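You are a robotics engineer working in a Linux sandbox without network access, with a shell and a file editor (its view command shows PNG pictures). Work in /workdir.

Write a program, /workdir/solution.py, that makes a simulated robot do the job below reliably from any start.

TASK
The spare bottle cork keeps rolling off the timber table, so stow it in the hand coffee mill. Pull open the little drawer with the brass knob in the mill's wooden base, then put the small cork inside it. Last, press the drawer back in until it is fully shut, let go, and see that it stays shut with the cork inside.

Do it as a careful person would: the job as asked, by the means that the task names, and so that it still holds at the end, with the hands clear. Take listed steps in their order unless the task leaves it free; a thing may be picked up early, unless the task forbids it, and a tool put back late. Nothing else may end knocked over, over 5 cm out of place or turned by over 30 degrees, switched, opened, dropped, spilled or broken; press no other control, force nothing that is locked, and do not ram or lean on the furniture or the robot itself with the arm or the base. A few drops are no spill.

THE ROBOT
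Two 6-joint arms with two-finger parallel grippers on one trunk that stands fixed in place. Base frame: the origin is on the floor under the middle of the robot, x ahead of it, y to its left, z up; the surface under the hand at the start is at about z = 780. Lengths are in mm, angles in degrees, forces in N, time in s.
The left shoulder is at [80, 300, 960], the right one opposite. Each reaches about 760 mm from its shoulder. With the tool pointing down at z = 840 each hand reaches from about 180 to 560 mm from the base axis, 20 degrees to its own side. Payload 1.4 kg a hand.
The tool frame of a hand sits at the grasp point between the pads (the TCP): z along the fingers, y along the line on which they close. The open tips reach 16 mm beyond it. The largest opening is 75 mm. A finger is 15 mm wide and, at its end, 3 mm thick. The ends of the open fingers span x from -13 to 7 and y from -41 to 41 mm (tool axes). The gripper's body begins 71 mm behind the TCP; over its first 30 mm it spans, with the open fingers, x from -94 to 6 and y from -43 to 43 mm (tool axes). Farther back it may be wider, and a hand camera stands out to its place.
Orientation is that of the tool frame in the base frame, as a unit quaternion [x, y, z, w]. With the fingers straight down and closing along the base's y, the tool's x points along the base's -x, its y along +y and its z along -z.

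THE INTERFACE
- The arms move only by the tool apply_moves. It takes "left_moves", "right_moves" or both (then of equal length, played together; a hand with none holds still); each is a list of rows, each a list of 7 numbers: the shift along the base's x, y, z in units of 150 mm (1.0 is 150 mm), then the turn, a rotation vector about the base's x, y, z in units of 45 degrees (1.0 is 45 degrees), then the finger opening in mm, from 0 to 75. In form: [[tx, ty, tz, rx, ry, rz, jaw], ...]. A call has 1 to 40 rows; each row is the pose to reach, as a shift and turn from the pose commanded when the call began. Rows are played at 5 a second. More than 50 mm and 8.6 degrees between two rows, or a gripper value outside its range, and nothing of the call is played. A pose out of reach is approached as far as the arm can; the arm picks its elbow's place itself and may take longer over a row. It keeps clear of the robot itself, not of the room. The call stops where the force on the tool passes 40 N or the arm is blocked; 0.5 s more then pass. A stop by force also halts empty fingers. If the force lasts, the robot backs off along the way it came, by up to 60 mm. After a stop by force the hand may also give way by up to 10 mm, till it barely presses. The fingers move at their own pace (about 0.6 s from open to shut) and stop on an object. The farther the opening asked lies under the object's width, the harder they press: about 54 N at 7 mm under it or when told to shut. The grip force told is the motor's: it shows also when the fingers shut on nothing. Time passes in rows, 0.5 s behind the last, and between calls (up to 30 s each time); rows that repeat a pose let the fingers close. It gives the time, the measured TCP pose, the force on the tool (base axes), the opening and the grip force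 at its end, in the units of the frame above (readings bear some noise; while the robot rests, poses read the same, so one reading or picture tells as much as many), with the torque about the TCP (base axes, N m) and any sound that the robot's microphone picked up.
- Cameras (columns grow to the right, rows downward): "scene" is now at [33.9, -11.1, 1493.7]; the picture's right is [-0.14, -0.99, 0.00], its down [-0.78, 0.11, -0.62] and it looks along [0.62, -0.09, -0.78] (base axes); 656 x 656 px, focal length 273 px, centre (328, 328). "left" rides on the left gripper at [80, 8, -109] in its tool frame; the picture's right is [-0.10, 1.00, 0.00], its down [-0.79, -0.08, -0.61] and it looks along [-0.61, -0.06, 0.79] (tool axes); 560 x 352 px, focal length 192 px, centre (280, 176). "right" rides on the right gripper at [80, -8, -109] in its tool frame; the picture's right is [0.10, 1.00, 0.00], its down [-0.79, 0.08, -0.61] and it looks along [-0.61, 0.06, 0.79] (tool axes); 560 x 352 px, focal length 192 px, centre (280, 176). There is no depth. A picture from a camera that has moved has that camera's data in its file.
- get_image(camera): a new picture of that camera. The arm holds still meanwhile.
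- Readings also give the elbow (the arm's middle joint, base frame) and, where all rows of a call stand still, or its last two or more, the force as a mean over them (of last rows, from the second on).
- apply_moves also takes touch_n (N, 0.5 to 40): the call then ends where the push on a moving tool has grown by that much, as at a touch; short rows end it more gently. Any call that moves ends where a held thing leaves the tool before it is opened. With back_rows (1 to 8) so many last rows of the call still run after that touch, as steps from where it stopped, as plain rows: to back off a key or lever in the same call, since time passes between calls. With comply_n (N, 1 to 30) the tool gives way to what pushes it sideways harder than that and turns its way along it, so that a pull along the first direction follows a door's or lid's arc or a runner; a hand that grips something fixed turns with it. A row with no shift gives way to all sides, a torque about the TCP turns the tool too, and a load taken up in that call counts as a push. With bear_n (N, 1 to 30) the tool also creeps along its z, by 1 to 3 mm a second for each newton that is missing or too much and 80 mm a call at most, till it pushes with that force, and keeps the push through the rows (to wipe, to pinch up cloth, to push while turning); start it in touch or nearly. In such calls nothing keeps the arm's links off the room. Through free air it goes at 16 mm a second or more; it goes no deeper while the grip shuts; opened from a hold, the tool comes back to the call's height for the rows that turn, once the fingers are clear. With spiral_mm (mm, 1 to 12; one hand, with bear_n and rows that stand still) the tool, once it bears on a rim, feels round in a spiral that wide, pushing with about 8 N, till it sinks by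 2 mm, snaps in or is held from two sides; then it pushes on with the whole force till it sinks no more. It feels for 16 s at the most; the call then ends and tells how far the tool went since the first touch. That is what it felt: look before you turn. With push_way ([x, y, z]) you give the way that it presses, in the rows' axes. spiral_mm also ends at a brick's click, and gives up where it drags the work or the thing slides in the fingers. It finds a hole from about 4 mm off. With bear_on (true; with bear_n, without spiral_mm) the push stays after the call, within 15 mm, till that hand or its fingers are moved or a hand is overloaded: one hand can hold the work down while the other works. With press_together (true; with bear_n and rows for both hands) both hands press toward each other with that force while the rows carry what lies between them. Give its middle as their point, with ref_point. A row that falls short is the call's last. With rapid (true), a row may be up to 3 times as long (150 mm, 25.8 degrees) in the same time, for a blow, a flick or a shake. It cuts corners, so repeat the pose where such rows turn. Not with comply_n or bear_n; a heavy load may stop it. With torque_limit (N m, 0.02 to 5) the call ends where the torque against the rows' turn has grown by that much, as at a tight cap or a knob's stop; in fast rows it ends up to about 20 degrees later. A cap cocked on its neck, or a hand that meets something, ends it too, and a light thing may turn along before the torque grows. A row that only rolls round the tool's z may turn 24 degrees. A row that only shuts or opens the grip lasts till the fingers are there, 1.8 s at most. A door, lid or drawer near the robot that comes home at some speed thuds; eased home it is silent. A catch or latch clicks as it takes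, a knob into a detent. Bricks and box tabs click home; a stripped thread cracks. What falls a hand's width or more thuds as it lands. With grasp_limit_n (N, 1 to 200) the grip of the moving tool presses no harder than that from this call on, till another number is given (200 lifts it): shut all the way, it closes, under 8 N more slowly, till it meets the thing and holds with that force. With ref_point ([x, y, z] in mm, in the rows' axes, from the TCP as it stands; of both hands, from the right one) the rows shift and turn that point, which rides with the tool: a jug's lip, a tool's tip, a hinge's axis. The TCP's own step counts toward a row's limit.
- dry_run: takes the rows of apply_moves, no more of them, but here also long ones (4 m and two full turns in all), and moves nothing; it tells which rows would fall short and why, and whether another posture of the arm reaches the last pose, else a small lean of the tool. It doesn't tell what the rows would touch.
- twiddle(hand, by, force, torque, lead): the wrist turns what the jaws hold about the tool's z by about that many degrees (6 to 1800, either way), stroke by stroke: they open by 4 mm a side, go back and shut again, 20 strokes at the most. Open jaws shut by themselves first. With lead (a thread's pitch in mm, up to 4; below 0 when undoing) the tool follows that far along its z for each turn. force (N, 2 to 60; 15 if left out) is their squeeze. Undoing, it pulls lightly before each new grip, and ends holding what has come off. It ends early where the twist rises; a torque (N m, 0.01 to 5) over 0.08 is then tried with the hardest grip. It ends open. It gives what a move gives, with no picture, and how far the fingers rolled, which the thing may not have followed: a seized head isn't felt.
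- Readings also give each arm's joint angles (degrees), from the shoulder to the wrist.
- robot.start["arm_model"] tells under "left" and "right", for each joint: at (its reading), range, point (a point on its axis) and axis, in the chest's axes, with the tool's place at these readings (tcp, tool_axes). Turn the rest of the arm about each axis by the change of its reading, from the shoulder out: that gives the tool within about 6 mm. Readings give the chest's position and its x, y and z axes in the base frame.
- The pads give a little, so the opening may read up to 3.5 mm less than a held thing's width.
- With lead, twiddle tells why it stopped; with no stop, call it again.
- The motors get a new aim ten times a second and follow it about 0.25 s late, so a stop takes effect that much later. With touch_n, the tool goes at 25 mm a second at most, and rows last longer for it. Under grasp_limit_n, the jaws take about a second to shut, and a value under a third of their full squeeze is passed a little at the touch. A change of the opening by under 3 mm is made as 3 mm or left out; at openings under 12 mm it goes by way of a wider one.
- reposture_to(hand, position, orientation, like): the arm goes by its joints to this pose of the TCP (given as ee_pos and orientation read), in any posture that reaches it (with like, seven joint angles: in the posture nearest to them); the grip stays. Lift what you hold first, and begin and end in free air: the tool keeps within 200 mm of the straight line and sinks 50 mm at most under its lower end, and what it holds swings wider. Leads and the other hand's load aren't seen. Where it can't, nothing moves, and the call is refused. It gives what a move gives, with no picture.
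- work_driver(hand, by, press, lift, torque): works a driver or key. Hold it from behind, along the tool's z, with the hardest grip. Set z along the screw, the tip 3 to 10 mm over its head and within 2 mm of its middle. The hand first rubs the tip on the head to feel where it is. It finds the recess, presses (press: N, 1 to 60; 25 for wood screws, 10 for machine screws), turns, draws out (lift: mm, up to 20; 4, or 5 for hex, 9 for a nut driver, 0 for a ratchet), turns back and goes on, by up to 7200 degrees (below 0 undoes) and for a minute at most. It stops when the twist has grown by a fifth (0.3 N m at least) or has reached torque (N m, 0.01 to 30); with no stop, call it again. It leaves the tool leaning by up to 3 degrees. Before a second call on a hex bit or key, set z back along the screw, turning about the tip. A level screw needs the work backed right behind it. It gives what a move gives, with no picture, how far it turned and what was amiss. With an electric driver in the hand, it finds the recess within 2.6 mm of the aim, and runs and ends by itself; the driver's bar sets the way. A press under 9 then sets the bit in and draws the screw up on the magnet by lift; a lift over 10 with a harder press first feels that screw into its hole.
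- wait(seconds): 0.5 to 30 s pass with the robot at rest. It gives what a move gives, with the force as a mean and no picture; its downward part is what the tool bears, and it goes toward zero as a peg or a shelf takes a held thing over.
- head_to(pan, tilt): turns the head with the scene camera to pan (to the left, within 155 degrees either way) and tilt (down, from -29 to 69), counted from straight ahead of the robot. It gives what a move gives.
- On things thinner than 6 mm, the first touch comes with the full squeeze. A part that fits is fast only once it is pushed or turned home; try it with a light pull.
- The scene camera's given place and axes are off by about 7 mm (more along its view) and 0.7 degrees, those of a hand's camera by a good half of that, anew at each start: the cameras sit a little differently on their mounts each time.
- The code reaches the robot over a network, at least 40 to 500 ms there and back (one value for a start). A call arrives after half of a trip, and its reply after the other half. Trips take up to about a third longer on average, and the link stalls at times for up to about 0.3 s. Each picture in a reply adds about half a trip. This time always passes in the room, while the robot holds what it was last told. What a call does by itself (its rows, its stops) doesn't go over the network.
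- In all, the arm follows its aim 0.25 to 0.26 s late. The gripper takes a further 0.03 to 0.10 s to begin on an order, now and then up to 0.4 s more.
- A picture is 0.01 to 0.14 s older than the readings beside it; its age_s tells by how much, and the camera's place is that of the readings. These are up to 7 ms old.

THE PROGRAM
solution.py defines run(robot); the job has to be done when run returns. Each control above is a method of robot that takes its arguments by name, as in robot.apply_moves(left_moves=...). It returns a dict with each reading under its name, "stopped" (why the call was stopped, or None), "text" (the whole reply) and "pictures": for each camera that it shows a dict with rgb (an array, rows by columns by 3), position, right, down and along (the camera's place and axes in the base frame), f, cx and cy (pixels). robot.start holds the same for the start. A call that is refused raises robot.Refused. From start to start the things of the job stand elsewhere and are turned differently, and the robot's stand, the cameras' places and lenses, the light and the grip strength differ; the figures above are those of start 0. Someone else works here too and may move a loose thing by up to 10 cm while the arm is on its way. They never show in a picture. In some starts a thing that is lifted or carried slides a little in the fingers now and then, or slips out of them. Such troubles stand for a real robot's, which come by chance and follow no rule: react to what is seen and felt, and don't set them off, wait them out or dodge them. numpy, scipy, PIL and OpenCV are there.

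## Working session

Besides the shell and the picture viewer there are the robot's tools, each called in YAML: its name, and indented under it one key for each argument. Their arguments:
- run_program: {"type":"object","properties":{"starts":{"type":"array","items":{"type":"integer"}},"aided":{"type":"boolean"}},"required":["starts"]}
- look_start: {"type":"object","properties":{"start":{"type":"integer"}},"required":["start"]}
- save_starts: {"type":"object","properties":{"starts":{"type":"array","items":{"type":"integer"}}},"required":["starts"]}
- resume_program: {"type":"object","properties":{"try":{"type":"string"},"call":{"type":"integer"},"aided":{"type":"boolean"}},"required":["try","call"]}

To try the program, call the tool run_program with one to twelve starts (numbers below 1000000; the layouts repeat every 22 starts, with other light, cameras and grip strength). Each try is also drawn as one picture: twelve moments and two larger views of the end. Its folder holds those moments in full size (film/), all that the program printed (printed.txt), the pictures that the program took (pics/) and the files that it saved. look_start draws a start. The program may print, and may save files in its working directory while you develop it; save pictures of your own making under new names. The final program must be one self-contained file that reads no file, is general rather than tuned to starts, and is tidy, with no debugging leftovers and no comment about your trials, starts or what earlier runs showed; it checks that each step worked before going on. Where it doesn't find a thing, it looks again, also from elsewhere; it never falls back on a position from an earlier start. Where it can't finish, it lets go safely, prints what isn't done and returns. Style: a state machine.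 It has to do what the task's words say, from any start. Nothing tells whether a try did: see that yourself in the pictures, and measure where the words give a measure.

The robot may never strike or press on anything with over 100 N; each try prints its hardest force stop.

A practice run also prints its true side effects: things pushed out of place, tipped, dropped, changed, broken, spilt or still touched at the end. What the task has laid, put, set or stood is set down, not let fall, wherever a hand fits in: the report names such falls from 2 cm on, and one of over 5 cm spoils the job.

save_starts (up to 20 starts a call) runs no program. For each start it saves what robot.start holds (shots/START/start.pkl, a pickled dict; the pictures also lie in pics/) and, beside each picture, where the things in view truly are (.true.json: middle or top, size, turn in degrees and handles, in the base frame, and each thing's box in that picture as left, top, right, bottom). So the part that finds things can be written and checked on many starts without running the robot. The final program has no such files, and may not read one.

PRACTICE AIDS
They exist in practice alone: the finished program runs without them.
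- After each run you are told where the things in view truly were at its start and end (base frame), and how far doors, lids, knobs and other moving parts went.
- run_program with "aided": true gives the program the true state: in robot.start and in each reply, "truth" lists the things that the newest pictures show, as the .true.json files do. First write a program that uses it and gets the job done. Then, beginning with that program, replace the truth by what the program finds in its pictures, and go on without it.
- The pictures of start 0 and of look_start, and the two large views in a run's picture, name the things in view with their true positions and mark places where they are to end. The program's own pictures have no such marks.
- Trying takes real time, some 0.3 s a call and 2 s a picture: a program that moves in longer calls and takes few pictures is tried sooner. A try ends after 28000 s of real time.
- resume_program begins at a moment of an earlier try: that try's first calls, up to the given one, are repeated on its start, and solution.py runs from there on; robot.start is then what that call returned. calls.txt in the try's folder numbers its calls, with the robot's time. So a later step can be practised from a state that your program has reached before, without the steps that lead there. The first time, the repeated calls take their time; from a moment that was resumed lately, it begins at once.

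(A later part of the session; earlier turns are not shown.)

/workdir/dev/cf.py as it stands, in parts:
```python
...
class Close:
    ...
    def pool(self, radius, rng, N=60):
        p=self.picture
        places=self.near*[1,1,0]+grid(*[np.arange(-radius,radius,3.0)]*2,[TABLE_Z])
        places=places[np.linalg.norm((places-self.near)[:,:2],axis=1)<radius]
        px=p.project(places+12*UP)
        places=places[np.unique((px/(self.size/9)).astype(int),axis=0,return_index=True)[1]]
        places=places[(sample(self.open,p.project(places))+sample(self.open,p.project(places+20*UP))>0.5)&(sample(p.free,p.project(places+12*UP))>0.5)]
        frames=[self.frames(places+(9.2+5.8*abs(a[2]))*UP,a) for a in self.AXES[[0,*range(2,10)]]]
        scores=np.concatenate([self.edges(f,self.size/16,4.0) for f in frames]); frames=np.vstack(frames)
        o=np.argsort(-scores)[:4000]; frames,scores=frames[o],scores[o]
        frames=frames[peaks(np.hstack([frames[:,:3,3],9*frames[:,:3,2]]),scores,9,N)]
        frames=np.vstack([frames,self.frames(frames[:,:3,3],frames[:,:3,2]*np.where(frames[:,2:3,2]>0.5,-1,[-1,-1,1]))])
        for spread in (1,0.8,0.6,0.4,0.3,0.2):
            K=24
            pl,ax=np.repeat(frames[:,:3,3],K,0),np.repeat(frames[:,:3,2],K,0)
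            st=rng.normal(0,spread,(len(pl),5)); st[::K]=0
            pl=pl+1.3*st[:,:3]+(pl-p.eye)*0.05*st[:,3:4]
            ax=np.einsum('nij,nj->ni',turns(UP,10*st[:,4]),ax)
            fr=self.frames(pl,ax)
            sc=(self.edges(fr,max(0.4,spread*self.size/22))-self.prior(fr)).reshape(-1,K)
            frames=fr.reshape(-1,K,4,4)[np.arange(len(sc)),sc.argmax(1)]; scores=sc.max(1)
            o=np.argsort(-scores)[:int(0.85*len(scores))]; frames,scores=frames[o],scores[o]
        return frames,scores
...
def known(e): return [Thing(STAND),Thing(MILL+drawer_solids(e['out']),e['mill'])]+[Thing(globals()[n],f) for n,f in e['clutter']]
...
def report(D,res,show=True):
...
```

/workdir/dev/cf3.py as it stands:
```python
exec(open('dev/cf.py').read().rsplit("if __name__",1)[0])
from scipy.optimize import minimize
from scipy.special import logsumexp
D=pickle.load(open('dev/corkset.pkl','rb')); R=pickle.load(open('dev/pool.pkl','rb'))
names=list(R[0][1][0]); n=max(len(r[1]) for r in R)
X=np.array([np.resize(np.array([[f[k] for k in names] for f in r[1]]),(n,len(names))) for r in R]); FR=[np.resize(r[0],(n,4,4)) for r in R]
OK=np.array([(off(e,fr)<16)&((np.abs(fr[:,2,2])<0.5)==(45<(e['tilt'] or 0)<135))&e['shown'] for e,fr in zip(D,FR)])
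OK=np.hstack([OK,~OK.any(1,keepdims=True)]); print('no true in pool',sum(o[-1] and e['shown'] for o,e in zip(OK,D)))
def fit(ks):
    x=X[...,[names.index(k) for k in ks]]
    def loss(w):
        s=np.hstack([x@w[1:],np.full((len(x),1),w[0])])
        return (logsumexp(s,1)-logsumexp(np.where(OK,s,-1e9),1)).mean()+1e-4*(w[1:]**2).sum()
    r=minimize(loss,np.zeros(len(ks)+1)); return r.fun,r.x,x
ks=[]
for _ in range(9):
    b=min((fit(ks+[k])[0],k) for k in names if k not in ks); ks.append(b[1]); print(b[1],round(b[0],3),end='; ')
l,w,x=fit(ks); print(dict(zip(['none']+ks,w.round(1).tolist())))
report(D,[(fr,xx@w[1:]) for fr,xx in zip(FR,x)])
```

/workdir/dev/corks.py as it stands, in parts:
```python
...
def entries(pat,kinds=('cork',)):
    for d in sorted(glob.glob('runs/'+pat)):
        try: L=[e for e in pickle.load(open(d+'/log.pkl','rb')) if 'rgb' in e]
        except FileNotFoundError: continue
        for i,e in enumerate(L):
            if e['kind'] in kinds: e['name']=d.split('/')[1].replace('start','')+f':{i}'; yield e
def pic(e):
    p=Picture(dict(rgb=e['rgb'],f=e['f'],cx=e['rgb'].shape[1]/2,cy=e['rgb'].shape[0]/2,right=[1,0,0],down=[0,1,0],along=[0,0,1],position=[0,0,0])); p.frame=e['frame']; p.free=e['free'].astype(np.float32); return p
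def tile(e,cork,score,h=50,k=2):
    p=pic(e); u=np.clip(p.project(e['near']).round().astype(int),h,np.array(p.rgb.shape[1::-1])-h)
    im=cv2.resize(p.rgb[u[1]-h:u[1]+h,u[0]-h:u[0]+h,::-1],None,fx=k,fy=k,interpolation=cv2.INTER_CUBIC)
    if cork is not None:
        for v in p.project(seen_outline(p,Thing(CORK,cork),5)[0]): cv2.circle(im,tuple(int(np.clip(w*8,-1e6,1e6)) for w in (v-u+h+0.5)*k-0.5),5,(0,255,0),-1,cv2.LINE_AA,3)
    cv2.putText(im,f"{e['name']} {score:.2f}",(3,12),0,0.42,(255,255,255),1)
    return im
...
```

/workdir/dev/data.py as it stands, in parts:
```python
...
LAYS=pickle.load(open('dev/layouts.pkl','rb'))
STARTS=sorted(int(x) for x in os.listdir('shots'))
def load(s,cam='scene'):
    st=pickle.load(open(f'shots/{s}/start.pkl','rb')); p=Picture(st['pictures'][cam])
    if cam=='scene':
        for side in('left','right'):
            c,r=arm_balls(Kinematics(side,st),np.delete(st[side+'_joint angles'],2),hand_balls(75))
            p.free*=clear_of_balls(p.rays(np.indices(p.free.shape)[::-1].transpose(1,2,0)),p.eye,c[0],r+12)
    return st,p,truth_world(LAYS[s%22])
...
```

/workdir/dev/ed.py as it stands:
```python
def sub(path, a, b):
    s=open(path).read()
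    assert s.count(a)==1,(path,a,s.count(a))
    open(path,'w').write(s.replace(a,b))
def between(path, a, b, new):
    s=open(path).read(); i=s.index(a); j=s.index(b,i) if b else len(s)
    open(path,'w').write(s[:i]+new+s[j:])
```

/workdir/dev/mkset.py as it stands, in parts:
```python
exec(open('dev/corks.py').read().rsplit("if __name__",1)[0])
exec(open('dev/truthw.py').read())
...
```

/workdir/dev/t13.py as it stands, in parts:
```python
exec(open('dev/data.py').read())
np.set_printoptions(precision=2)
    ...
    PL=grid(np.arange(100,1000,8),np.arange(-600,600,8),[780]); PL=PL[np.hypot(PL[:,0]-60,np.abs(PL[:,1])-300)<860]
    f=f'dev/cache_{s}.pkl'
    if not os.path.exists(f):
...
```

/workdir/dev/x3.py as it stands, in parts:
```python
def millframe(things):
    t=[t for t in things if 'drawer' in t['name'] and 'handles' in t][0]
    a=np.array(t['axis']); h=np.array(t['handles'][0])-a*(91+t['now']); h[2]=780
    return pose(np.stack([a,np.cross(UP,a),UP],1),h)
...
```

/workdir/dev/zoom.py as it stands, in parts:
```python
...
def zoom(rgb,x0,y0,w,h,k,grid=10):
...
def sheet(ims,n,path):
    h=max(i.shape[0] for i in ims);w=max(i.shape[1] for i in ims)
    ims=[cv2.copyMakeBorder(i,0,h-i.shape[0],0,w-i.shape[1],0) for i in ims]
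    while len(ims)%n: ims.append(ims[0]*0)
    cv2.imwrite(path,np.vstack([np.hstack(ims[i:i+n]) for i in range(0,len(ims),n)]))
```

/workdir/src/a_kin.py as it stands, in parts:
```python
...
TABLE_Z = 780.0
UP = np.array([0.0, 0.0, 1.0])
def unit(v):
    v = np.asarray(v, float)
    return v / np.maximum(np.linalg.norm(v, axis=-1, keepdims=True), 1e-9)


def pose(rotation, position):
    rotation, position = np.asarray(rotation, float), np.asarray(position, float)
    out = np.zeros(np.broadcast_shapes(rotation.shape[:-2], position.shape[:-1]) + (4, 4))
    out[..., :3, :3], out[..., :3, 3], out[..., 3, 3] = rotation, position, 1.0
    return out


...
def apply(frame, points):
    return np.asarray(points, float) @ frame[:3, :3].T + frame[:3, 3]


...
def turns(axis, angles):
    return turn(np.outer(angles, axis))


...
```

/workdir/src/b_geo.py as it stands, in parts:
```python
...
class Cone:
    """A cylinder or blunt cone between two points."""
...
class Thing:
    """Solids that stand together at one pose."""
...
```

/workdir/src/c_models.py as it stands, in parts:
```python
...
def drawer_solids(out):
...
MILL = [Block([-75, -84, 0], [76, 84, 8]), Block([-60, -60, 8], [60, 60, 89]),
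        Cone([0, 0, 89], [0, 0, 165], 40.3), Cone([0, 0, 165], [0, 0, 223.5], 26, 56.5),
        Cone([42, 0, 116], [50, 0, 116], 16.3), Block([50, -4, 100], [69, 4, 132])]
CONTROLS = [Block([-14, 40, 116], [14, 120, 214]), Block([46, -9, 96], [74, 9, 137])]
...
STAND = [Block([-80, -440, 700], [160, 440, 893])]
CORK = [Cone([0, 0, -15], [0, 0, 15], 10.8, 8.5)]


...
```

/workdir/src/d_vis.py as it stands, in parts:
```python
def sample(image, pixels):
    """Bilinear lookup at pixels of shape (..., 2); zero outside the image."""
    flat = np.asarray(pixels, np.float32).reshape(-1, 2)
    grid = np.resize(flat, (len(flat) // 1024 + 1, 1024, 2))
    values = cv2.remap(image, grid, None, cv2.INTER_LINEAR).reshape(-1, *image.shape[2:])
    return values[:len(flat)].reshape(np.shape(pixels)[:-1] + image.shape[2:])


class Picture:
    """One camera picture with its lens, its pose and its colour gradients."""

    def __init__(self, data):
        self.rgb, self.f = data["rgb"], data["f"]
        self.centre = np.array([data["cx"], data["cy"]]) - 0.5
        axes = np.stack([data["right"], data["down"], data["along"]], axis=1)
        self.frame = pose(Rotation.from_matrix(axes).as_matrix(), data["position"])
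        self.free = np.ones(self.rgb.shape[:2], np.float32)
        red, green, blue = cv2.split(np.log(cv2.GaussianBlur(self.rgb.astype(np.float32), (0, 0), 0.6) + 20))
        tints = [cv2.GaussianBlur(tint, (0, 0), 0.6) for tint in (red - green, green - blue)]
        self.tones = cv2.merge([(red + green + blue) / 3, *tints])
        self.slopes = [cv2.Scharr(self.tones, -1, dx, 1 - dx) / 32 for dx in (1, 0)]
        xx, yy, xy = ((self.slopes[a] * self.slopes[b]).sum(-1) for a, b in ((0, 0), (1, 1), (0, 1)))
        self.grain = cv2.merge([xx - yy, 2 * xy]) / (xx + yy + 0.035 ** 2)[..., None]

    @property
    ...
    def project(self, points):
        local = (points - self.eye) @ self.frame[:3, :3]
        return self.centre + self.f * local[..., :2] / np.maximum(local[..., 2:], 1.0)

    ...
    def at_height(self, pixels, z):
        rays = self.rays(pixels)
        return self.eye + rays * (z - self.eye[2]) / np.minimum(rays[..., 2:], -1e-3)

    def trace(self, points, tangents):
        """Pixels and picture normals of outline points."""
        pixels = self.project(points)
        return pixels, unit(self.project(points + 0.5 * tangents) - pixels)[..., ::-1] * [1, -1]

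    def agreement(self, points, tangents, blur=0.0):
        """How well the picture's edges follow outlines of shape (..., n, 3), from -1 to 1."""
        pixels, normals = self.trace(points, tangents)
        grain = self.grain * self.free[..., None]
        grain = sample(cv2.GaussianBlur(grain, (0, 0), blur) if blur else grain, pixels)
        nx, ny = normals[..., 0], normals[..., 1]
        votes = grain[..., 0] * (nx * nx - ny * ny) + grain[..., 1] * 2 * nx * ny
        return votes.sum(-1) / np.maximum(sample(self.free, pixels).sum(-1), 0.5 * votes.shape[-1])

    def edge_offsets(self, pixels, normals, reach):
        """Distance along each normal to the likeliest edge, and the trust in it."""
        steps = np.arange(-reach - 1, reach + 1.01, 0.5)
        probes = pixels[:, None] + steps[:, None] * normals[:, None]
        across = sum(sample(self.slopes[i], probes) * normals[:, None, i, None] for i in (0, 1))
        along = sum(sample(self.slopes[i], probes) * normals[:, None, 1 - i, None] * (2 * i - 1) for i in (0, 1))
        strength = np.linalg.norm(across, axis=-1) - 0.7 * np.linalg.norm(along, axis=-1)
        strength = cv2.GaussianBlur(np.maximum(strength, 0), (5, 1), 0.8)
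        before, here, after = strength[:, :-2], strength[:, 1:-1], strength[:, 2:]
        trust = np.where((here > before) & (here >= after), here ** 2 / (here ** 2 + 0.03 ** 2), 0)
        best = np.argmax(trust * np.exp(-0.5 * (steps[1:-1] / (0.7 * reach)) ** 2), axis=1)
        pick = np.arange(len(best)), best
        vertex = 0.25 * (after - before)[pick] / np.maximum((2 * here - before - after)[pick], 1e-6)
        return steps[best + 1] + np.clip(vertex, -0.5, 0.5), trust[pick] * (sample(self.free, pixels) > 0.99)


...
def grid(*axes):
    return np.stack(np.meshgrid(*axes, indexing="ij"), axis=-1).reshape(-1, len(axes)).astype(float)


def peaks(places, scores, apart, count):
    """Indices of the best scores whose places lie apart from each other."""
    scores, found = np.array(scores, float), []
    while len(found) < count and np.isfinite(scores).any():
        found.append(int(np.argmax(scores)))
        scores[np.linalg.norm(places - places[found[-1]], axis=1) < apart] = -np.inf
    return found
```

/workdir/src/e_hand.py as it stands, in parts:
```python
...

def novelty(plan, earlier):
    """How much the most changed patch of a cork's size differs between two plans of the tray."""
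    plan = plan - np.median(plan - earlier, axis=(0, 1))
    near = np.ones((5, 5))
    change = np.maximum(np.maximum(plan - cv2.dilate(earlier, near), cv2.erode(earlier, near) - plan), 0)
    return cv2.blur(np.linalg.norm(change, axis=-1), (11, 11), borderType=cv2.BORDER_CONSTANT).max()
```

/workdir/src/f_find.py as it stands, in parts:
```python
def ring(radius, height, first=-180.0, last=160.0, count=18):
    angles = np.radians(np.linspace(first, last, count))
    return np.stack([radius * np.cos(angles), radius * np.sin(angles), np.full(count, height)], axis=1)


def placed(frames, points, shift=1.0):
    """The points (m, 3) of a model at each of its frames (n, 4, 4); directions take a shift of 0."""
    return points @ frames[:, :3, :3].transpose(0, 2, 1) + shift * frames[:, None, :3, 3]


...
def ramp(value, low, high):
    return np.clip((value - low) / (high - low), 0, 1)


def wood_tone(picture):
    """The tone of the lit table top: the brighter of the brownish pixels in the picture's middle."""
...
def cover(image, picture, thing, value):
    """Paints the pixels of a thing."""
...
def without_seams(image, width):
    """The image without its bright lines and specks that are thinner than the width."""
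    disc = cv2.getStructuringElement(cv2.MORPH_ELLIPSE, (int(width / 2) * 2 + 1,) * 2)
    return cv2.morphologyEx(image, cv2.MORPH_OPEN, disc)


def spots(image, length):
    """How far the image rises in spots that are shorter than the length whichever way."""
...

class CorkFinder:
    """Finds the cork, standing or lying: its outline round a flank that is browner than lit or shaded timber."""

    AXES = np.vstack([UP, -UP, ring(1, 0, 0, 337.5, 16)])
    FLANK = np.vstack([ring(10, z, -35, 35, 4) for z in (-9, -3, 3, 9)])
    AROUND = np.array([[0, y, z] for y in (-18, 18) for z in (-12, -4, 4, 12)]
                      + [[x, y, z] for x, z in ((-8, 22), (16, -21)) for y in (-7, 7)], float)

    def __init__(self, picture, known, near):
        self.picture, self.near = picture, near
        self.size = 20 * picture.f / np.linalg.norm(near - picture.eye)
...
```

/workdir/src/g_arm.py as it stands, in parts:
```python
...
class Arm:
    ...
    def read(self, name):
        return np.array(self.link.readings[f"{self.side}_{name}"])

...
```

```bash
cd /workdir && cp src/f_find.py dev/f_find_old.py && cat > src/f_gcork.py <<'EOF'


def cork_height(axes):
    """The height of the cork's middle where it rests on the table."""
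    return TABLE_Z + 9.2 + 5.8 * np.abs(axes[..., 2])


def cork_outline(end):
    """Points and tangents of the cork seen from its x side and one end: four quarters of contour, then the near rim."""
    (near, near_z), (far, far_z) = ((9.65 - 1.15 * side, 15.0 * side) for side in (end, -end))
    parts = [np.linspace([0, side * near, near_z], [0, side * far, far_z], 13) for side in (1, -1)]
    parts += [ring(far, far_z, -90, 90, 13), ring(near, near_z, 90, 270, 13), ring(near, near_z, -90, 90, 13)]
    parts = np.array(parts)
    return np.reshape([(parts[:, 1:] + parts[:, :-1]) / 2, unit(np.diff(parts, axis=1))], (2, -1, 3))


class CorkSearch:
    """What the searches for the cork share: it stands or lies, and is browner than lit or shaded timber."""

    AXES = np.vstack([UP, ring(0.997, -0.077, 0, 157.5, 8)])
    OUTLINES = np.array([cork_outline(-1), cork_outline(1)])
    FLANK = np.vstack([ring(9.65 - 0.077 * z, z, -50, 50, 5) for z in np.linspace(-11, 11, 7)])

    def __init__(self, picture, known, near):
        self.picture, self.near = picture, near
        self.size = 20 * picture.f / np.linalg.norm(near - picture.eye)
        self.bare = picture.free.copy()
        for thing in known:
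            cover(self.bare, picture, thing, 0)
        self.light, red, yellow = cv2.split(picture.tones - wood_tone(picture))
        self.brown = ramp(np.hypot(red - 0.07, yellow - 0.03), 0.32, 0.2)
        self.warmth = red + 0.6 * yellow - 0.25 * self.light

    def frames(self, places, axes):
        """Poses of the cork, turned about its axis to face the camera."""
        y = unit(np.cross(axes, self.picture.eye - places))
        return pose(np.stack([np.cross(y, axes), y, np.broadcast_to(axes, y.shape)], axis=-1), places)

    def spread_over(self, radius, pitch):
        """Places on the table within a radius, `pitch` pixels apart, where a cork would show."""
        picture, span = self.picture, np.arange(-radius, radius, 3.0)
        places = grid(span, span, [0])
        places = places[np.linalg.norm(places, axis=1) < radius] + [*self.near[:2], TABLE_Z]
        foot, middle, top = (picture.project(places + height * UP) for height in (0, 12, 20))
        shown = (sample(self.bare, foot) + sample(self.bare, top) > 0.5) & (sample(picture.free, middle) > 0.5)
        return places[shown][np.unique((middle[shown] // pitch) @ [1, 4096], return_index=True)[1]]

    def outline(self, frames, every=1):
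        top_shows = ((self.picture.eye - frames[:, :3, 3]) * frames[:, :3, 2]).sum(1) > 0
        points, tangents = self.OUTLINES[top_shows.astype(int), :, ::every].swapaxes(0, 1)
        return self.picture.trace(placed(frames, points), placed(frames, tangents, 0))


class CloseSearch(CorkSearch):
    """Finds the cork in a hand's picture: a closed outline, however faint, round a warm flank."""

    WEIGHTS, DOUBT = np.ones(8), 1.0

    def __init__(self, picture, known, near):
        super().__init__(picture, known, near)
        grain, power = grain_of([slope * np.float32([1, 1.5, 1]) for slope in picture.slopes])
        self.grain = grain * (picture.free / (cv2.dilate(power, np.ones((3, 3))) + 0.012 ** 2))[..., None]

    def fit(self, frames, blur, every=1):
        hover = (frames[:, 2, 3] - cork_height(frames[:, :3, 2])) / 50
        return votes(self.grain, *self.outline(frames, every), blur).mean(1) - hover ** 2

    def candidates(self, radius, rng):
        places = self.spread_over(radius, self.size / 9)
        frames = np.vstack([self.frames(places + (cork_height(axis) - TABLE_Z) * UP, axis) for axis in self.AXES])
        scores = self.fit(frames, self.size / 16, 2)
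        best = np.argsort(-scores)[:4000]
        frames = frames[best][peaks(np.hstack([frames[best, :3, 3], 9 * frames[best, :3, 2]]), scores[best], 9, 100)]
        places, axes = np.tile(frames[:, :3, 3], (2, 1)), frames[:, :3, 2]
        axes = np.vstack([axes, axes * np.where(axes[:, 2:] > 0.5, -1, [-1, -1, 1])])
        for spread in (1, 0.8, 0.6, 0.4, 0.3, 0.2):
            places, axes = np.repeat(places, 24, axis=0), np.repeat(axes, 24, axis=0)
            steps = rng.normal(0, spread, (len(places), 5))
            steps[::24] = 0
            places = places + 1.3 * steps[:, :3] + 0.05 * steps[:, 3:4] * (places - self.picture.eye)
            axes = np.einsum("nij,nj->ni", turns(UP, 10 * steps[:, 4]), axes)
            scores = self.fit(self.frames(places, axes), max(0.4, spread * self.size / 22)).reshape(-1, 24)
            best = np.argsort(-scores.max(1))[:len(scores) - len(scores) // 7]
            places, axes = (values[24 * best + scores.argmax(1)[best]] for values in (places, axes))
        return self.frames(places, axes)

    def traits(self, frames):
        picture = self.picture
        pixels, normals = self.outline(frames)
        faint, clear = (votes(grain, pixels, normals) for grain in (self.grain, picture.grain))
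        weakest = np.sort(faint[:, :48].reshape(-1, 8, 6).mean(2))[:, :3]
        narrow, wide = (sample(picture.tones, pixels + reach * normals) - sample(picture.tones, pixels - reach * normals)
                        for reach in (1.3, 3.5))
        narrow, wide = (step.reshape(len(frames), -1, 4, 3).mean(2) * [1, 1.5, 1] for step in (narrow, wide))
        step = np.maximum((narrow * wide).sum(-1), 0).repeat(4, axis=1)
        flank = picture.project(placed(frames, self.FLANK))
        shading = np.ptp(np.median(sample(self.light, flank).reshape(-1, 7, 5), axis=1), axis=1, keepdims=True)
        length = np.linalg.norm(np.diff(pixels, axis=1), axis=-1).clip(0, 6).sum(1, keepdims=True)
        traits = dict(faint=faint, clear=clear, weakest=weakest, steps=np.maximum(faint, 0) * step / (step + 0.04 ** 2),
                      warm=np.tanh(sample(self.warmth, flank) / 0.15), bare=sample(self.bare, flank), shading=np.tanh(shading / 0.2),
                      stand=frames[:, 2:3, 2] > 0.5, length=np.log(length), brown=sample(self.brown, flank),
                      hover=((frames[:, 2:3, 3] - cork_height(frames[:, None, :3, 2])) / 50) ** 2)
        return {name: trait.mean(1) for name, trait in traits.items()}
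EOF
python - <<'EOF'
exec(open('dev/ed.py').read())
sub('src/d_vis.py','''class Picture:''','''def grain_of(slopes):
    """The direction of the edges at each pixel, as a doubled angle, and their power."""
    xx, yy, xy = ((slopes[a] * slopes[b]).sum(-1) for a, b in ((0, 0), (1, 1), (0, 1)))
    return cv2.merge([xx - yy, 2 * xy]), xx + yy


def votes(grain, pixels, normals, blur=0.0):
    """How well the grain at each pixel of an outline runs along it, from -1 to 1."""
    grain = sample(cv2.GaussianBlur(grain, (0, 0), blur) if blur else grain, pixels)
    nx, ny = normals[..., 0], normals[..., 1]
    return grain[..., 0] * (nx * nx - ny * ny) + grain[..., 1] * 2 * nx * ny


class Picture:''')
sub('src/d_vis.py','''        xx, yy, xy = ((self.slopes[a] * self.slopes[b]).sum(-1) for a, b in ((0, 0), (1, 1), (0, 1)))
        self.grain = cv2.merge([xx - yy, 2 * xy]) / (xx + yy + 0.035 ** 2)[..., None]
''','''        grain, power = grain_of(self.slopes)
        self.grain = grain / (power + 0.035 ** 2)[..., None]
''')
between('src/d_vis.py','''        grain = self.grain * self.free''','''    def edge_offsets''','''        total = votes(self.grain * self.free[..., None], pixels, normals, blur).sum(-1)
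        return total / np.maximum(sample(self.free, pixels).sum(-1), 0.5 * pixels.shape[-2])

''')
EOF
cat > dev/cg.py <<'EOF'
exec(open('dev/cf.py').read().rsplit("if __name__",1)[0])
def job2(e):
    c=CloseSearch(pic(e),known(e),e['near']); fr=c.candidates(130,np.random.default_rng(0)); t=c.traits(fr)
    return fr,[{k:v[i] for k,v in t.items()} for i in range(len(fr))]
if __name__=='__main__':
    from multiprocessing import Pool
    cv2.setNumThreads(1)
    D=pickle.load(open('dev/corkset.pkl','rb')); t=time.time()
    pickle.dump(Pool(2).map(job2,D),open('dev/pool.pkl','wb')); print(time.time()-t)
EOF
export OMP_NUM_THREADS=1 OPENBLAS_NUM_THREADS=1; python dev/cg.py && python dev/cf3.py
```

```text
52.24772596359253
no true in pool 0
weakest 0.742; warm 0.475; faint 0.377; stand 0.357; clear 0.333; length 0.316; steps 0.309; shading 0.3; brown 0.296; {'none': 32.2, 'weakest': 16.6, 'warm': 5.1, 'faint': 7.7, 'stand': 1.5, 'clear': 7.2, 'length': 3.0, 'steps': 7.2, 'shading': 1.9, 'brown': 2.0}
true 31.07 33.00 34.01 36.67 40.40 false 30.60 31.75 33.40 36.00 37.00 bad 15 far 2
```

View /workdir/dev/m1.png

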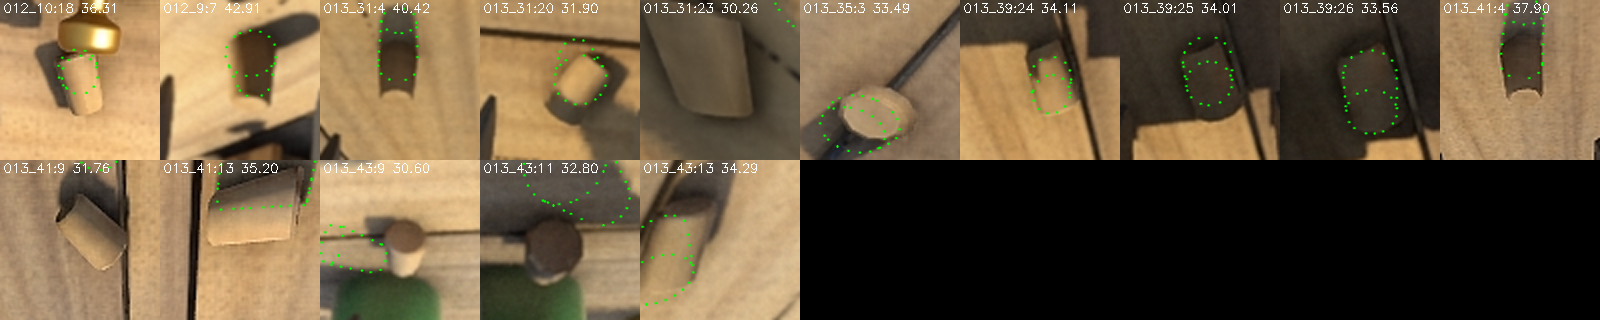

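```bash
cd /workdir && python - <<'EOF'
exec(open('dev/ed.py').read())
f='src/f_gcork.py'
between(f,'def cork_outline(end)','class CorkSearch','')
sub(f,'''    OUTLINES = np.array([cork_outline(-1), cork_outline(1)])
''','')
between(f,'    def outline(self, frames, every=1)','class CloseSearch','''    def outline(self, frames, count=12):
        """Pixels and normals of both sides, the far rim and both halves of the near rim, so many on each."""
        spoke, _, height = np.einsum("ni,nij->jn", self.picture.eye - frames[:, :3, 3], frames[:, :3, :3])[..., None]
        horizon = np.arccos(np.clip((CORK_RADIUS - CORK_TAPER * height) / spoke, -0.9, 0.9))
        run, stay = np.linspace(-1, 1, count + 1), np.ones(count + 1)
        angle = horizon * np.hstack([stay, -stay, run, -run, run]) + np.pi * np.kron([0, 0, 0, 1, 0], run + 1)
        z = 15 * np.sign(height) * np.hstack([run, run, -stay, stay, stay])
        radius = CORK_RADIUS - CORK_TAPER * z
        corners = self.picture.project(placed(frames, np.dstack([radius * np.cos(angle), radius * np.sin(angle), z])))
        corners = corners.reshape(-1, 5, count + 1, 2)
        first, second = (part.reshape(len(frames), -1, 2) for part in (corners[:, :, :-1], corners[:, :, 1:]))
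        return (first + second) / 2, unit(second - first)[..., ::-1] * [1, -1]


''')
sub(f,'blur, every=1)','blur, count=12)'); sub(f,'outline(frames, every)','outline(frames, count)'); sub(f,'self.size / 16, 2)','self.size / 16, 5)')
sub(f,'ring(9.65 - 0.077 * z','ring(CORK_RADIUS - CORK_TAPER * z'); sub(f,'ring(0.997, -0.077, 0, 157.5, 8)','unit(ring(1, -CORK_TAPER, 0, 157.5, 8))')
sub('src/c_models.py','CORK = [Cone([0, 0, -15], [0, 0, 15], 10.8, 8.5)]','CORK = [Cone([0, 0, -15], [0, 0, 15], 10.8, 8.5)]\nCORK_RADIUS, CORK_TAPER = np.mean(CORK[0].radii), -CORK[0].flare')
EOF
export OMP_NUM_THREADS=1 OPENBLAS_NUM_THREADS=1; python dev/cg.py && python dev/cf3.py
```

```text
44.33781290054321
no true in pool 0
weakest 0.764; warm 0.484; faint 0.405; length 0.371; stand 0.34; clear 0.317; bare 0.307; steps 0.3; shading 0.294; {'none': 38.8, 'weakest': 14.9, 'warm': 5.9, 'faint': 7.6, 'length': 4.2, 'stand': 1.5, 'clear': 7.6, 'bare': 2.7, 'steps': 6.2, 'shading': 1.8}
true 37.94 39.13 40.41 43.34 46.52 false 37.40 38.63 40.33 42.42 44.76 bad 14 far 1
```

View /workdir/dev/m1.png

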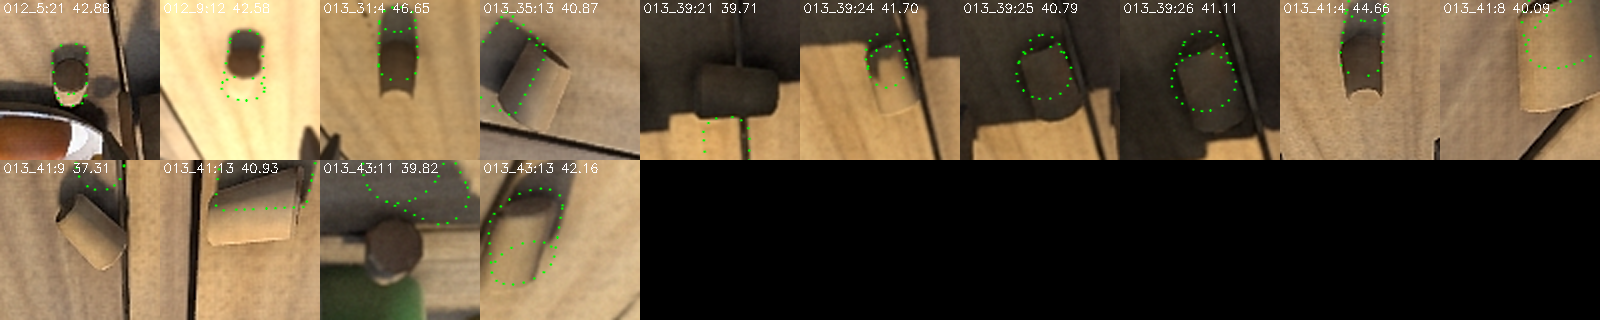

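```bash
cd /workdir && cat > dev/cg2.py <<'EOF'
exec(open('dev/cf3.py').read().split("ks=[]")[0])
def sig(fr): 
    a=fr[:,:3,2]; return np.hstack([fr[:,:3,3],10*(a[:,:,None]*a[:,None]).reshape(-1,9)])
for ks in (['weakest','warm','faint','length','stand','clear','bare'],['weakest','warm','faint','length','stand','clear','bare','steps','shading'],['weakest','warm','faint','length','stand','clear','bare','brown','hover']):
    l,w,x=fit(ks); print(round(l,3),dict(zip(['none']+ks,w.round(1).tolist())))
    S=[xx@w[1:]-w[0] for xx in x]
    report(D,list(zip(FR,S)),False)
    for sg,fl in((5,4),(7,4),(7,7),(10,7)):
        out=[]
        for i,(e,fr,s) in enumerate(zip(D,FR,S)):
            if i and e['shown'] and D[i-1]['shown'] and np.linalg.norm(e['true']-D[i-1]['true'])<3:
                pf,ps=out[-1]; d=np.linalg.norm(sig(fr)[:,None]-sig(pf),axis=-1)
                s=s+np.maximum((ps-ps.max()-(d/sg)**2).max(1),-fl)
            out.append((fr,s))
        print(sg,fl,end=' '); report(D,out,len(ks)==7 and (sg,fl)==(7,7))
EOF
export OMP_NUM_THREADS=1 OPENBLAS_NUM_THREADS=1; python dev/cg2.py
```

```text
no true in pool 0
0.307 {'none': 35.6, 'weakest': 15.9, 'warm': 6.2, 'faint': 9.5, 'length': 4.0, 'stand': 1.5, 'clear': 8.8, 'bare': 2.5}
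true -0.96 0.18 1.42 4.40 7.84 false -1.00 -0.13 1.20 3.20 4.96 bad 15 far 1
5 4 true -1.00 -0.70 0.74 2.90 6.51 false -1.00 -1.00 -0.84 0.77 2.39 bad 11 far 1
7 4 true -1.00 -0.18 1.07 3.06 6.91 false -1.00 -1.00 -0.84 0.77 2.39 bad 9 far 1
7 7 true -1.00 -0.18 1.06 2.94 6.74 false -1.00 -1.00 -1.00 0.47 2.39 bad 7 far 0
10 7 true -1.00 -0.12 1.28 3.40 7.33 false -1.00 -1.00 -1.00 0.47 2.39 bad 7 far 0
0.294 {'none': 38.8, 'weakest': 14.9, 'warm': 5.9, 'faint': 7.6, 'length': 4.2, 'stand': 1.5, 'clear': 7.6, 'bare': 2.7, 'steps': 6.2, 'shading': 1.8}
true -0.82 0.38 1.66 4.59 7.76 false -1.00 -0.12 1.57 3.67 6.01 bad 14 far 1
5 4 true -1.00 -0.33 0.50 3.01 6.72 false -1.00 -1.00 -0.84 0.90 3.52 bad 10 far 1
7 4 true -1.00 -0.07 1.06 3.30 7.04 false -1.00 -1.00 -0.84 0.90 3.52 bad 9 far 0
7 7 true -1.00 -0.07 0.91 3.28 7.00 false -1.00 -1.00 -1.00 0.46 3.52 bad 7 far 0
10 7 true -1.00 0.23 1.52 3.70 7.30 false -1.00 -1.00 -1.00 0.46 3.52 bad 7 far 0
0.304 {'none': 38.0, 'weakest': 16.0, 'warm': 6.2, 'faint': 9.3, 'length': 4.2, 'stand': 1.5, 'clear': 9.2, 'bare': 1.9, 'brown': 1.8, 'hover': -0.2}
true -0.94 0.32 1.50 4.43 8.07 false -1.00 -0.11 1.29 2.98 5.02 bad 15 far 1
5 4 true -1.00 -0.74 0.60 2.89 6.77 false -1.00 -1.00 -1.00 0.79 2.17 bad 10 far 1
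7 4 true -1.00 -0.40 1.12 3.26 7.14 false -1.00 -1.00 -1.00 0.79 2.17 bad 9 far 1
7 7 true -1.00 -0.40 1.10 2.99 7.03 false -1.00 -1.00 -1.00 0.61 2.17 bad 7 far 0
10 7 true -1.00 -0.07 1.30 3.42 7.50 false -1.00 -1.00 -1.00 0.61 2.17 bad 6 far 0
```

View /workdir/dev/m1.png

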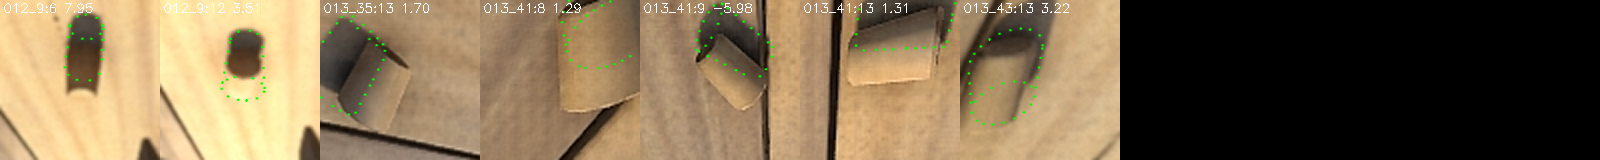

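```bash
cd /workdir && python - <<'EOF'
exec(open('dev/ed.py').read())
f='src/f_gcork.py'
sub(f,'''        return {name''','''        T=sample(picture.tones, flank).reshape(-1,7,5,3); W=sample(self.warmth, flank).reshape(-1,7,5)
        traits.update(rowmin=np.tanh(W.mean(2).min(1,keepdims=True)/0.15), colmin=np.tanh(W.mean(1).min(1,keepdims=True)/0.15),
            tint=np.tanh(T[...,1:].mean(2).std(1)/0.03), tint2=np.tanh(T[...,1:].mean(1).std(1)/0.03), lstd=np.tanh(T[...,0].std(1)/0.08),
            wq=np.tanh(np.sort(W.reshape(-1,35))[:,:12]/0.15), w2=np.sort(faint.reshape(-1,10,6).mean(2))[:,1:5], w3=np.sort(faint.reshape(-1,5,12).mean(2))[:,:2],
            w4=np.sort(faint[:,:48].reshape(-1,8,6).mean(2))[:,2:5], inner=faint[:,48:], rim=np.maximum(faint[:,48:].mean(1),faint[:,36:48].mean(1))[:,None])
        return {name''')
EOF
export OMP_NUM_THREADS=1 OPENBLAS_NUM_THREADS=1; python dev/cg.py && python dev/cf3.py
```

```text
40.823158979415894
no true in pool 0
w3 0.717; warm 0.445; weakest 0.373; length 0.342; steps 0.314; stand 0.293; bare 0.282; lstd 0.266; tint 0.251; {'none': 33.1, 'w3': 12.9, 'warm': 4.7, 'weakest': 13.9, 'length': 3.7, 'steps': 10.4, 'stand': 0.9, 'bare': 2.4, 'lstd': 4.6, 'tint': -3.0}
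true 32.25 33.77 34.98 37.46 41.02 false 31.59 32.70 34.00 35.46 37.37 bad 11 far 1
```

View /workdir/dev/m1.png

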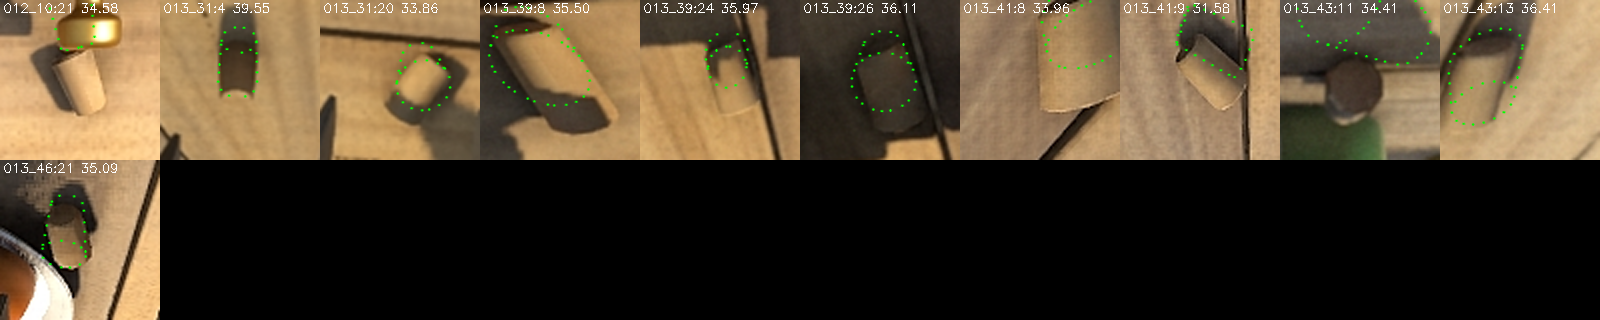

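```bash
cd /workdir && python - <<'EOF'
exec(open('dev/ed.py').read())
between('dev/cg2.py','for ks in','    l,w,x',"""B=['w3','weakest','warm','length','stand','bare']
for ks in (B+['clear'],B+['steps'],B+['clear','tint'],B+['clear','tint','lstd'],B+['steps','tint','lstd']):
""")
sub('dev/cg2.py','((5,4),(7,4),(7,7),(10,7))','((8,7),)')
sub('dev/cg2.py','''    for sg,fl''','''    st=[i for i,e in enumerate(D) if not e['shown'] or e['tilt']<45]
    print('  standing',end=' ');report([D[i] for i in st],[(FR[i],S[i]-20*(FR[i][:,2,2]<0.5)) for i in st],False)
    for sg,fl''')
EOF
export OMP_NUM_THREADS=1 OPENBLAS_NUM_THREADS=1; python dev/cg2.py
```

```text
no true in pool 0
0.284 {'none': 33.5, 'w3': 12.7, 'weakest': 13.4, 'warm': 5.2, 'length': 4.0, 'stand': 1.3, 'bare': 2.5, 'clear': 8.4}
true -0.88 0.37 1.98 3.98 7.87 false -1.00 -0.31 0.82 2.82 4.35 bad 11 far 1
  standing true 3.79 4.33 6.00 7.70 9.74 false -1.00 -1.00 -0.91 1.50 1.98 bad 0 far 0
8 7 true -1.00 0.03 1.30 3.23 7.15 false -1.00 -1.00 -1.00 0.18 1.98 bad 5 far 0
0.282 {'none': 33.4, 'w3': 13.5, 'weakest': 13.8, 'warm': 5.3, 'length': 4.0, 'stand': 1.0, 'bare': 2.6, 'steps': 10.1}
true -0.89 0.25 1.64 4.22 7.84 false -1.00 -0.21 0.74 2.70 4.91 bad 13 far 1
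  standing true 3.58 4.33 5.66 7.78 9.57 false -1.00 -1.00 -0.88 1.36 2.02 bad 0 far 0
8 7 true -1.00 -0.24 1.37 3.37 7.04 false -1.00 -1.00 -1.00 0.29 2.25 bad 6 far 1
0.282 {'none': 34.1, 'w3': 12.5, 'weakest': 13.6, 'warm': 5.4, 'length': 4.2, 'stand': 1.3, 'bare': 2.2, 'clear': 8.6, 'tint': -0.8}
true -0.89 0.20 1.70 4.06 7.91 false -1.00 -0.08 1.02 2.94 4.42 bad 12 far 1
  standing true 3.67 4.00 6.02 7.88 9.85 false -1.00 -1.00 -0.86 1.40 2.13 bad 0 far 0
8 7 true -1.00 0.01 1.29 3.24 7.22 false -1.00 -1.00 -1.00 0.21 2.13 bad 5 far 0
0.253 {'none': 34.0, 'w3': 12.0, 'weakest': 13.6, 'warm': 4.6, 'length': 3.9, 'stand': 1.2, 'bare': 2.3, 'clear': 8.8, 'tint': -3.3, 'lstd': 4.6}
true -0.81 0.50 2.02 4.36 8.01 false -1.00 -0.44 1.05 2.41 4.22 bad 11 far 0
  standing true 3.26 4.92 6.21 7.99 9.82 false -1.00 -1.00 -1.00 0.18 1.22 bad 0 far 0
8 7 true -1.00 0.31 1.43 3.39 7.10 false -1.00 -1.00 -1.00 -0.24 1.94 bad 4 far 0
0.251 {'none': 33.1, 'w3': 12.9, 'weakest': 13.9, 'warm': 4.7, 'length': 3.7, 'stand': 0.9, 'bare': 2.4, 'steps': 10.4, 'tint': -3.0, 'lstd': 4.6}
true -0.86 0.66 1.87 4.35 7.90 false -1.00 -0.42 0.88 2.35 4.26 bad 11 far 1
  standing true 3.65 4.81 5.69 7.81 9.50 false -1.00 -1.00 -1.00 0.09 1.21 bad 0 far 0
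8 7 true -1.00 0.25 1.32 3.30 6.92 false -1.00 -1.00 -1.00 -0.30 1.47 bad 5 far 1
```

```bash
cd /workdir && python - <<'EOF'
exec(open('dev/ed.py').read())
f='src/f_gcork.py'
between(f,'    def traits(self, frames)',None,'''    def odds(self, frames):
        """The log odds that the cork is at each pose."""
        picture, outline = self.picture, self.outline(frames)
        faint, flank = votes(self.grain, *outline), picture.project(placed(frames, self.FLANK))
        tones = sample(picture.tones, flank).reshape(-1, 7, 5, 3)
        weakest_parts = np.sort(faint.reshape(-1, 5, 12).mean(2))[:, :2]
        weakest_contour = np.sort(faint[:, :48].reshape(-1, 8, 6).mean(2))[:, :3]
        length = np.linalg.norm(np.diff(outline[0], axis=1), axis=-1).clip(0, 6).sum(1, keepdims=True)
        mottling, tint_change = np.tanh(tones[..., 0].std(1) / 0.08), np.tanh(tones[..., 1:].mean(2).std(1) / 0.03)
        traits = ((12.0, weakest_parts), (13.6, weakest_contour), (8.8, votes(picture.grain, *outline)),
                  (3.9, np.log(length)), (4.6, np.tanh(sample(self.warmth, flank) / 0.15)), (4.6, mottling),
                  (-3.3, tint_change), (2.3, sample(self.bare, flank)), (1.2, frames[:, 2:3, 2] > 0.5))
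        return sum(weight * trait.mean(1) for weight, trait in traits) - 34


def backing(frames, earlier_frames, earlier_odds):
    """What an earlier picture says of each pose, from 0 if it agrees down to -7."""
    now, then = (np.hstack([f[:, :3, 3], 10 * (f[:, :3, 2:3] * f[:, None, :3, 2]).reshape(-1, 9)])
                 for f in (frames, earlier_frames))
    apart = np.linalg.norm(now[:, None] - then, axis=-1)
    return np.maximum((earlier_odds - earlier_odds.max() - (apart / 8) ** 2).max(1), -7)


class FarSearch(CorkSearch):
    """Lists where the cork may be in a head picture: a compact warm spot, on lit timber dark with its shadow."""

    AROUND = np.array([[0, y, z] for y in (-18, 18) for z in (-12, -4, 4, 12)]
                      + [[x, y, z] for x, z in ((-8, 22), (16, -21)) for y in (-7, 7)], float)

    def __init__(self, picture, known, near):
        super().__init__(picture, known, near)
        seam, patch = 3.5 + 0.15 * self.size, np.ones((7, 7))
        self.broad_warmth = without_seams(self.warmth, seam)
        timber = np.where(self.bare > 0, ramp(self.light, -0.55, -0.3) * self.brown, np.float32(0.6))
        lit = ramp(cv2.GaussianBlur(timber, (0, 0), 1.5 * self.size), 0.4, 0.75)
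        dark = ramp(spots(without_seams(-self.light, seam), 5 * self.size), 0.1, 0.55) * lit
        warm = ramp(spots(self.broad_warmth, 3.5 * self.size), 0.02, 0.12) * self.brown
        self.shadow = cv2.dilate(dark * self.bare, patch)
        self.compact = 0.3 + 0.7 * np.maximum(self.shadow, cv2.dilate(warm * self.bare, patch))

    def colour(self, frames):
        flank, around = (self.picture.project(placed(frames, marks)) for marks in (self.FLANK, self.AROUND))
        ground = np.sort(sample(self.broad_warmth, around), axis=1)[:, -4:].mean(1, keepdims=True)
        warmer = np.tanh((sample(self.warmth, flank) - ground) / 0.15) * sample(self.brown, flank)
        shown = sample(self.picture.free, flank)
        return (warmer * shown).sum(1) / np.maximum(shown.sum(1), 18)

    def find(self, radius, earlier=None):
        """Poses and scores, best first."""
        picture, places = self.picture, self.spread_over(radius, 1.0)
        pixels = picture.project(places + 13 * UP)
        blob = cv2.GaussianBlur(self.warmth, (0, 0), self.size / 4) - cv2.GaussianBlur(self.warmth, (0, 0), self.size)
        bonus = 0.25 * self.shadow
        if earlier is not None:
            table = picture.at_height(np.indices(picture.free.shape)[::-1].transpose(1, 2, 0), TABLE_Z)
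            before, shown = (sample(image, earlier.project(table)) for image in (earlier.tones, earlier.free))
            new = spots(cv2.blur(change(picture.tones, before, 3), (3, 3)), 5 * self.size) * shown * self.bare
            bonus += 0.25 * ramp(cv2.dilate(new, np.ones((5, 5))), 0.03, 0.15)
        best = np.argsort(-sample(ramp(blob, -0.05, 0.3) * self.brown * self.compact + bonus, pixels))[:1500]
        frames = np.vstack([self.resting(places[best], axis) for axis in self.AXES])
        pixels = picture.project(frames[:, :3, 3])
        shape = votes(picture.grain, *self.outline(frames, 8)).mean(1) * np.where(frames[:, 2, 2] > 0.5, 1, 0.8)
        scores = shape * ramp(self.colour(frames), -0.35, 1.0) * sample(self.compact, pixels) + sample(bonus, pixels)
        best = peaks(frames[:, :3, 3], scores, 35, 30)
        return frames[best], scores[best]
''')
sub(f,"    WEIGHTS, DOUBT = np.ones(8), 1.0\n\n","")
sub(f,"self.frames(places + (cork_height(axis) - TABLE_Z) * UP, axis)","self.resting(places, axis)")
sub(f,"    def spread_over(","""    def resting(self, places, axis):
        return self.frames(places + (cork_height(axis) - TABLE_Z) * UP, axis)

    def spread_over(""")
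between('src/f_find.py','\n\nclass CorkFinder',None,'')
between('src/e_hand.py','def novelty',None,'''def change(tones, earlier, slack):
    """How far each pixel's tone lies outside the earlier tones of a patch around it."""
    tones, patch = tones - np.median(tones - earlier, axis=(0, 1)), np.ones((slack, slack))
    excess = np.maximum(tones - cv2.dilate(earlier, patch), cv2.erode(earlier, patch) - tones)
    return np.linalg.norm(np.maximum(excess, 0), axis=-1)
''')
EOF
cat > dev/ch.py <<'EOF'
exec(open('dev/corks.py').read().rsplit("if __name__",1)[0])
exec(open('dev/data.py').read())
def known(e): return [Thing(STAND),Thing(MILL+drawer_solids(e['out'])+CONTROLS,e['mill'])]+[Thing(globals()[n],f) for n,f in e['clutter']]
def rate(name,fr,sc,c):
    ok=np.array([min(np.hypot(x-60,abs(y)-300),999)<680 for x,y in fr[:,:2,3]]); d=np.linalg.norm(fr[:,:3,3]-c,axis=1)
    t=sc[d<35].max(initial=0); f=(d>=35)&ok; i=np.argmax(sc*f)
    return name,t,sc[i],int((sc[f]>t).sum()),*fr[i,:2,3].round(),*c[:2].round()
def j1(s):
    st,p,(M,W,c)=load(s); kn=pickle.load(open(f'dev/cache_{s}.pkl','rb')); c=apply(kn[1].frame@np.linalg.inv(M),c)
    return rate(s,*FarSearch(p,kn,apply(M,[200,0,0])).find(520),c)
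def j2(a):
    e,first,use=a; s=int(e['name'].split('_')[1].split(':')[0])
    c=apply(e['mill']@np.linalg.inv(millframe(LAYS[s%22])),[t for t in e['truth'] if t['name']=='cork'][0]['centre'])
    return rate(e['name'],*FarSearch(pic(e),known(e),apply(e['mill'],[200,0,0])).find(520,pic(first) if use else None),c)
def rep(R):
    A=np.array([r[1:4] for r in R]); print(len(R),'true',np.quantile(A[:,0],[0,.1,.5]).round(2).tolist(),'false',np.quantile(A[:,1],[.5,.9,1]).round(2).tolist(),'rank',np.bincount(A[:,2].clip(0,5).astype(int)))
    for r in sorted(R,key=lambda r:r[1]-r[2])[:6]: print('  ',r[0],np.round(r[1:],2).tolist())
if __name__=='__main__':
    from multiprocessing import Pool
    cv2.setNumThreads(1); P=Pool(2)
    rep(P.map(j1,[s for s in STARTS if os.path.exists(f'dev/cache_{s}.pkl')]))
    E=[]
    for e in entries('013*',('scene',)):
        if 'truth' not in e: first=e
        elif e['near'][2]>700: E.append((e,first))
    for use in (0,1): rep(P.map(j2,[(*a,use) for a in E]))
EOF
export OMP_NUM_THREADS=1 OPENBLAS_NUM_THREADS=1; time python dev/ch.py
```

```text
65 true [0.24, 0.53, 0.61] false [0.29, 0.34, 0.49] rank [64  1]
   26 [0.24, 0.25, 1.0, 221.0, 187.0, 324.0, 122.0]
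   14 [0.29, 0.26, 0.0, 455.0, -341.0, 556.0, 108.0]
   0 [0.57, 0.49, 0.0, 218.0, 114.0, 462.0, 44.0]
   202 [0.36, 0.27, 0.0, 290.0, 109.0, 325.0, 115.0]
   204 [0.39, 0.21, 0.0, 215.0, 181.0, 576.0, -159.0]
   2 [0.54, 0.35, 0.0, 195.0, -248.0, 446.0, 83.0]
25 true [0.0, 0.34, 0.53] false [0.25, 0.37, 0.44] rank [22  2  0  0  0  1]
   013_42:17 [0.0, 0.24, 15.0, 227.0, 192.0, 251.0, 56.0]
   013_31:12 [0.31, 0.37, 1.0, 218.0, 97.0, 465.0, -206.0]
   013_46:17 [0.24, 0.24, 1.0, 502.0, 353.0, 606.0, -93.0]
   013_31:17 [0.5, 0.39, 0.0, 227.0, 121.0, 375.0, -142.0]
   013_31:7 [0.57, 0.44, 0.0, 224.0, 106.0, 492.0, -35.0]
   013_41:17 [0.39, 0.25, 0.0, 197.0, 224.0, 525.0, 81.0]
25 true [0.28, 0.59, 0.77] false [0.42, 0.54, 0.64] rank [23  1  0  0  0  1]
   013_42:17 [0.28, 0.49, 16.0, 227.0, 192.0, 251.0, 56.0]
   013_31:12 [0.56, 0.61, 1.0, 218.0, 94.0, 465.0, -206.0]
   013_46:17 [0.49, 0.44, 0.0, 349.0, 335.0, 606.0, -93.0]
   013_31:17 [0.75, 0.64, 0.0, 227.0, 121.0, 375.0, -142.0]
   013_41:7 [0.62, 0.41, 0.0, 422.0, -28.0, 467.0, -9.0]
   013_41:17 [0.64, 0.41, 0.0, 197.0, 239.0, 525.0, 81.0]
real	0m24.832s
user	0m39.410s
sys	0m3.769s
```

```bash
cd /workdir && cat > dev/t30.py <<'EOF'
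exec(open('dev/ch.py').read().rsplit("if __name__",1)[0])
ims=[]
for e in entries('013*',('scene',)):
    if e['name'] in('013_31:12','013_42:17','013_41:17','013_46:17'):
        p=pic(e); s=FarSearch(p,known(e),apply(e['mill'],[200,0,0])); fr,sc=s.find(520)
        k=2; o=np.array([130,200]); im=zoom(p.rgb,*o,400,300,k,0)
        for f,v in list(zip(fr,sc))[:4]:
            u=tuple(((p.project(f[:3,3])-o)*k).astype(int).tolist()); cv2.circle(im,u,18,(0,255,0),1); cv2.putText(im,f'{v:.2f}',(u[0]+18,u[1]),0,.4,(0,255,255),1)
        cv2.circle(im,tuple(((p.project(e['near'])-o)*k).astype(int).tolist()),22,(0,0,255),1)
        ims.append(im)
sheet(ims,2,'dev/m1.png')
EOF
python dev/t30.py
```

```text
(no output)
```

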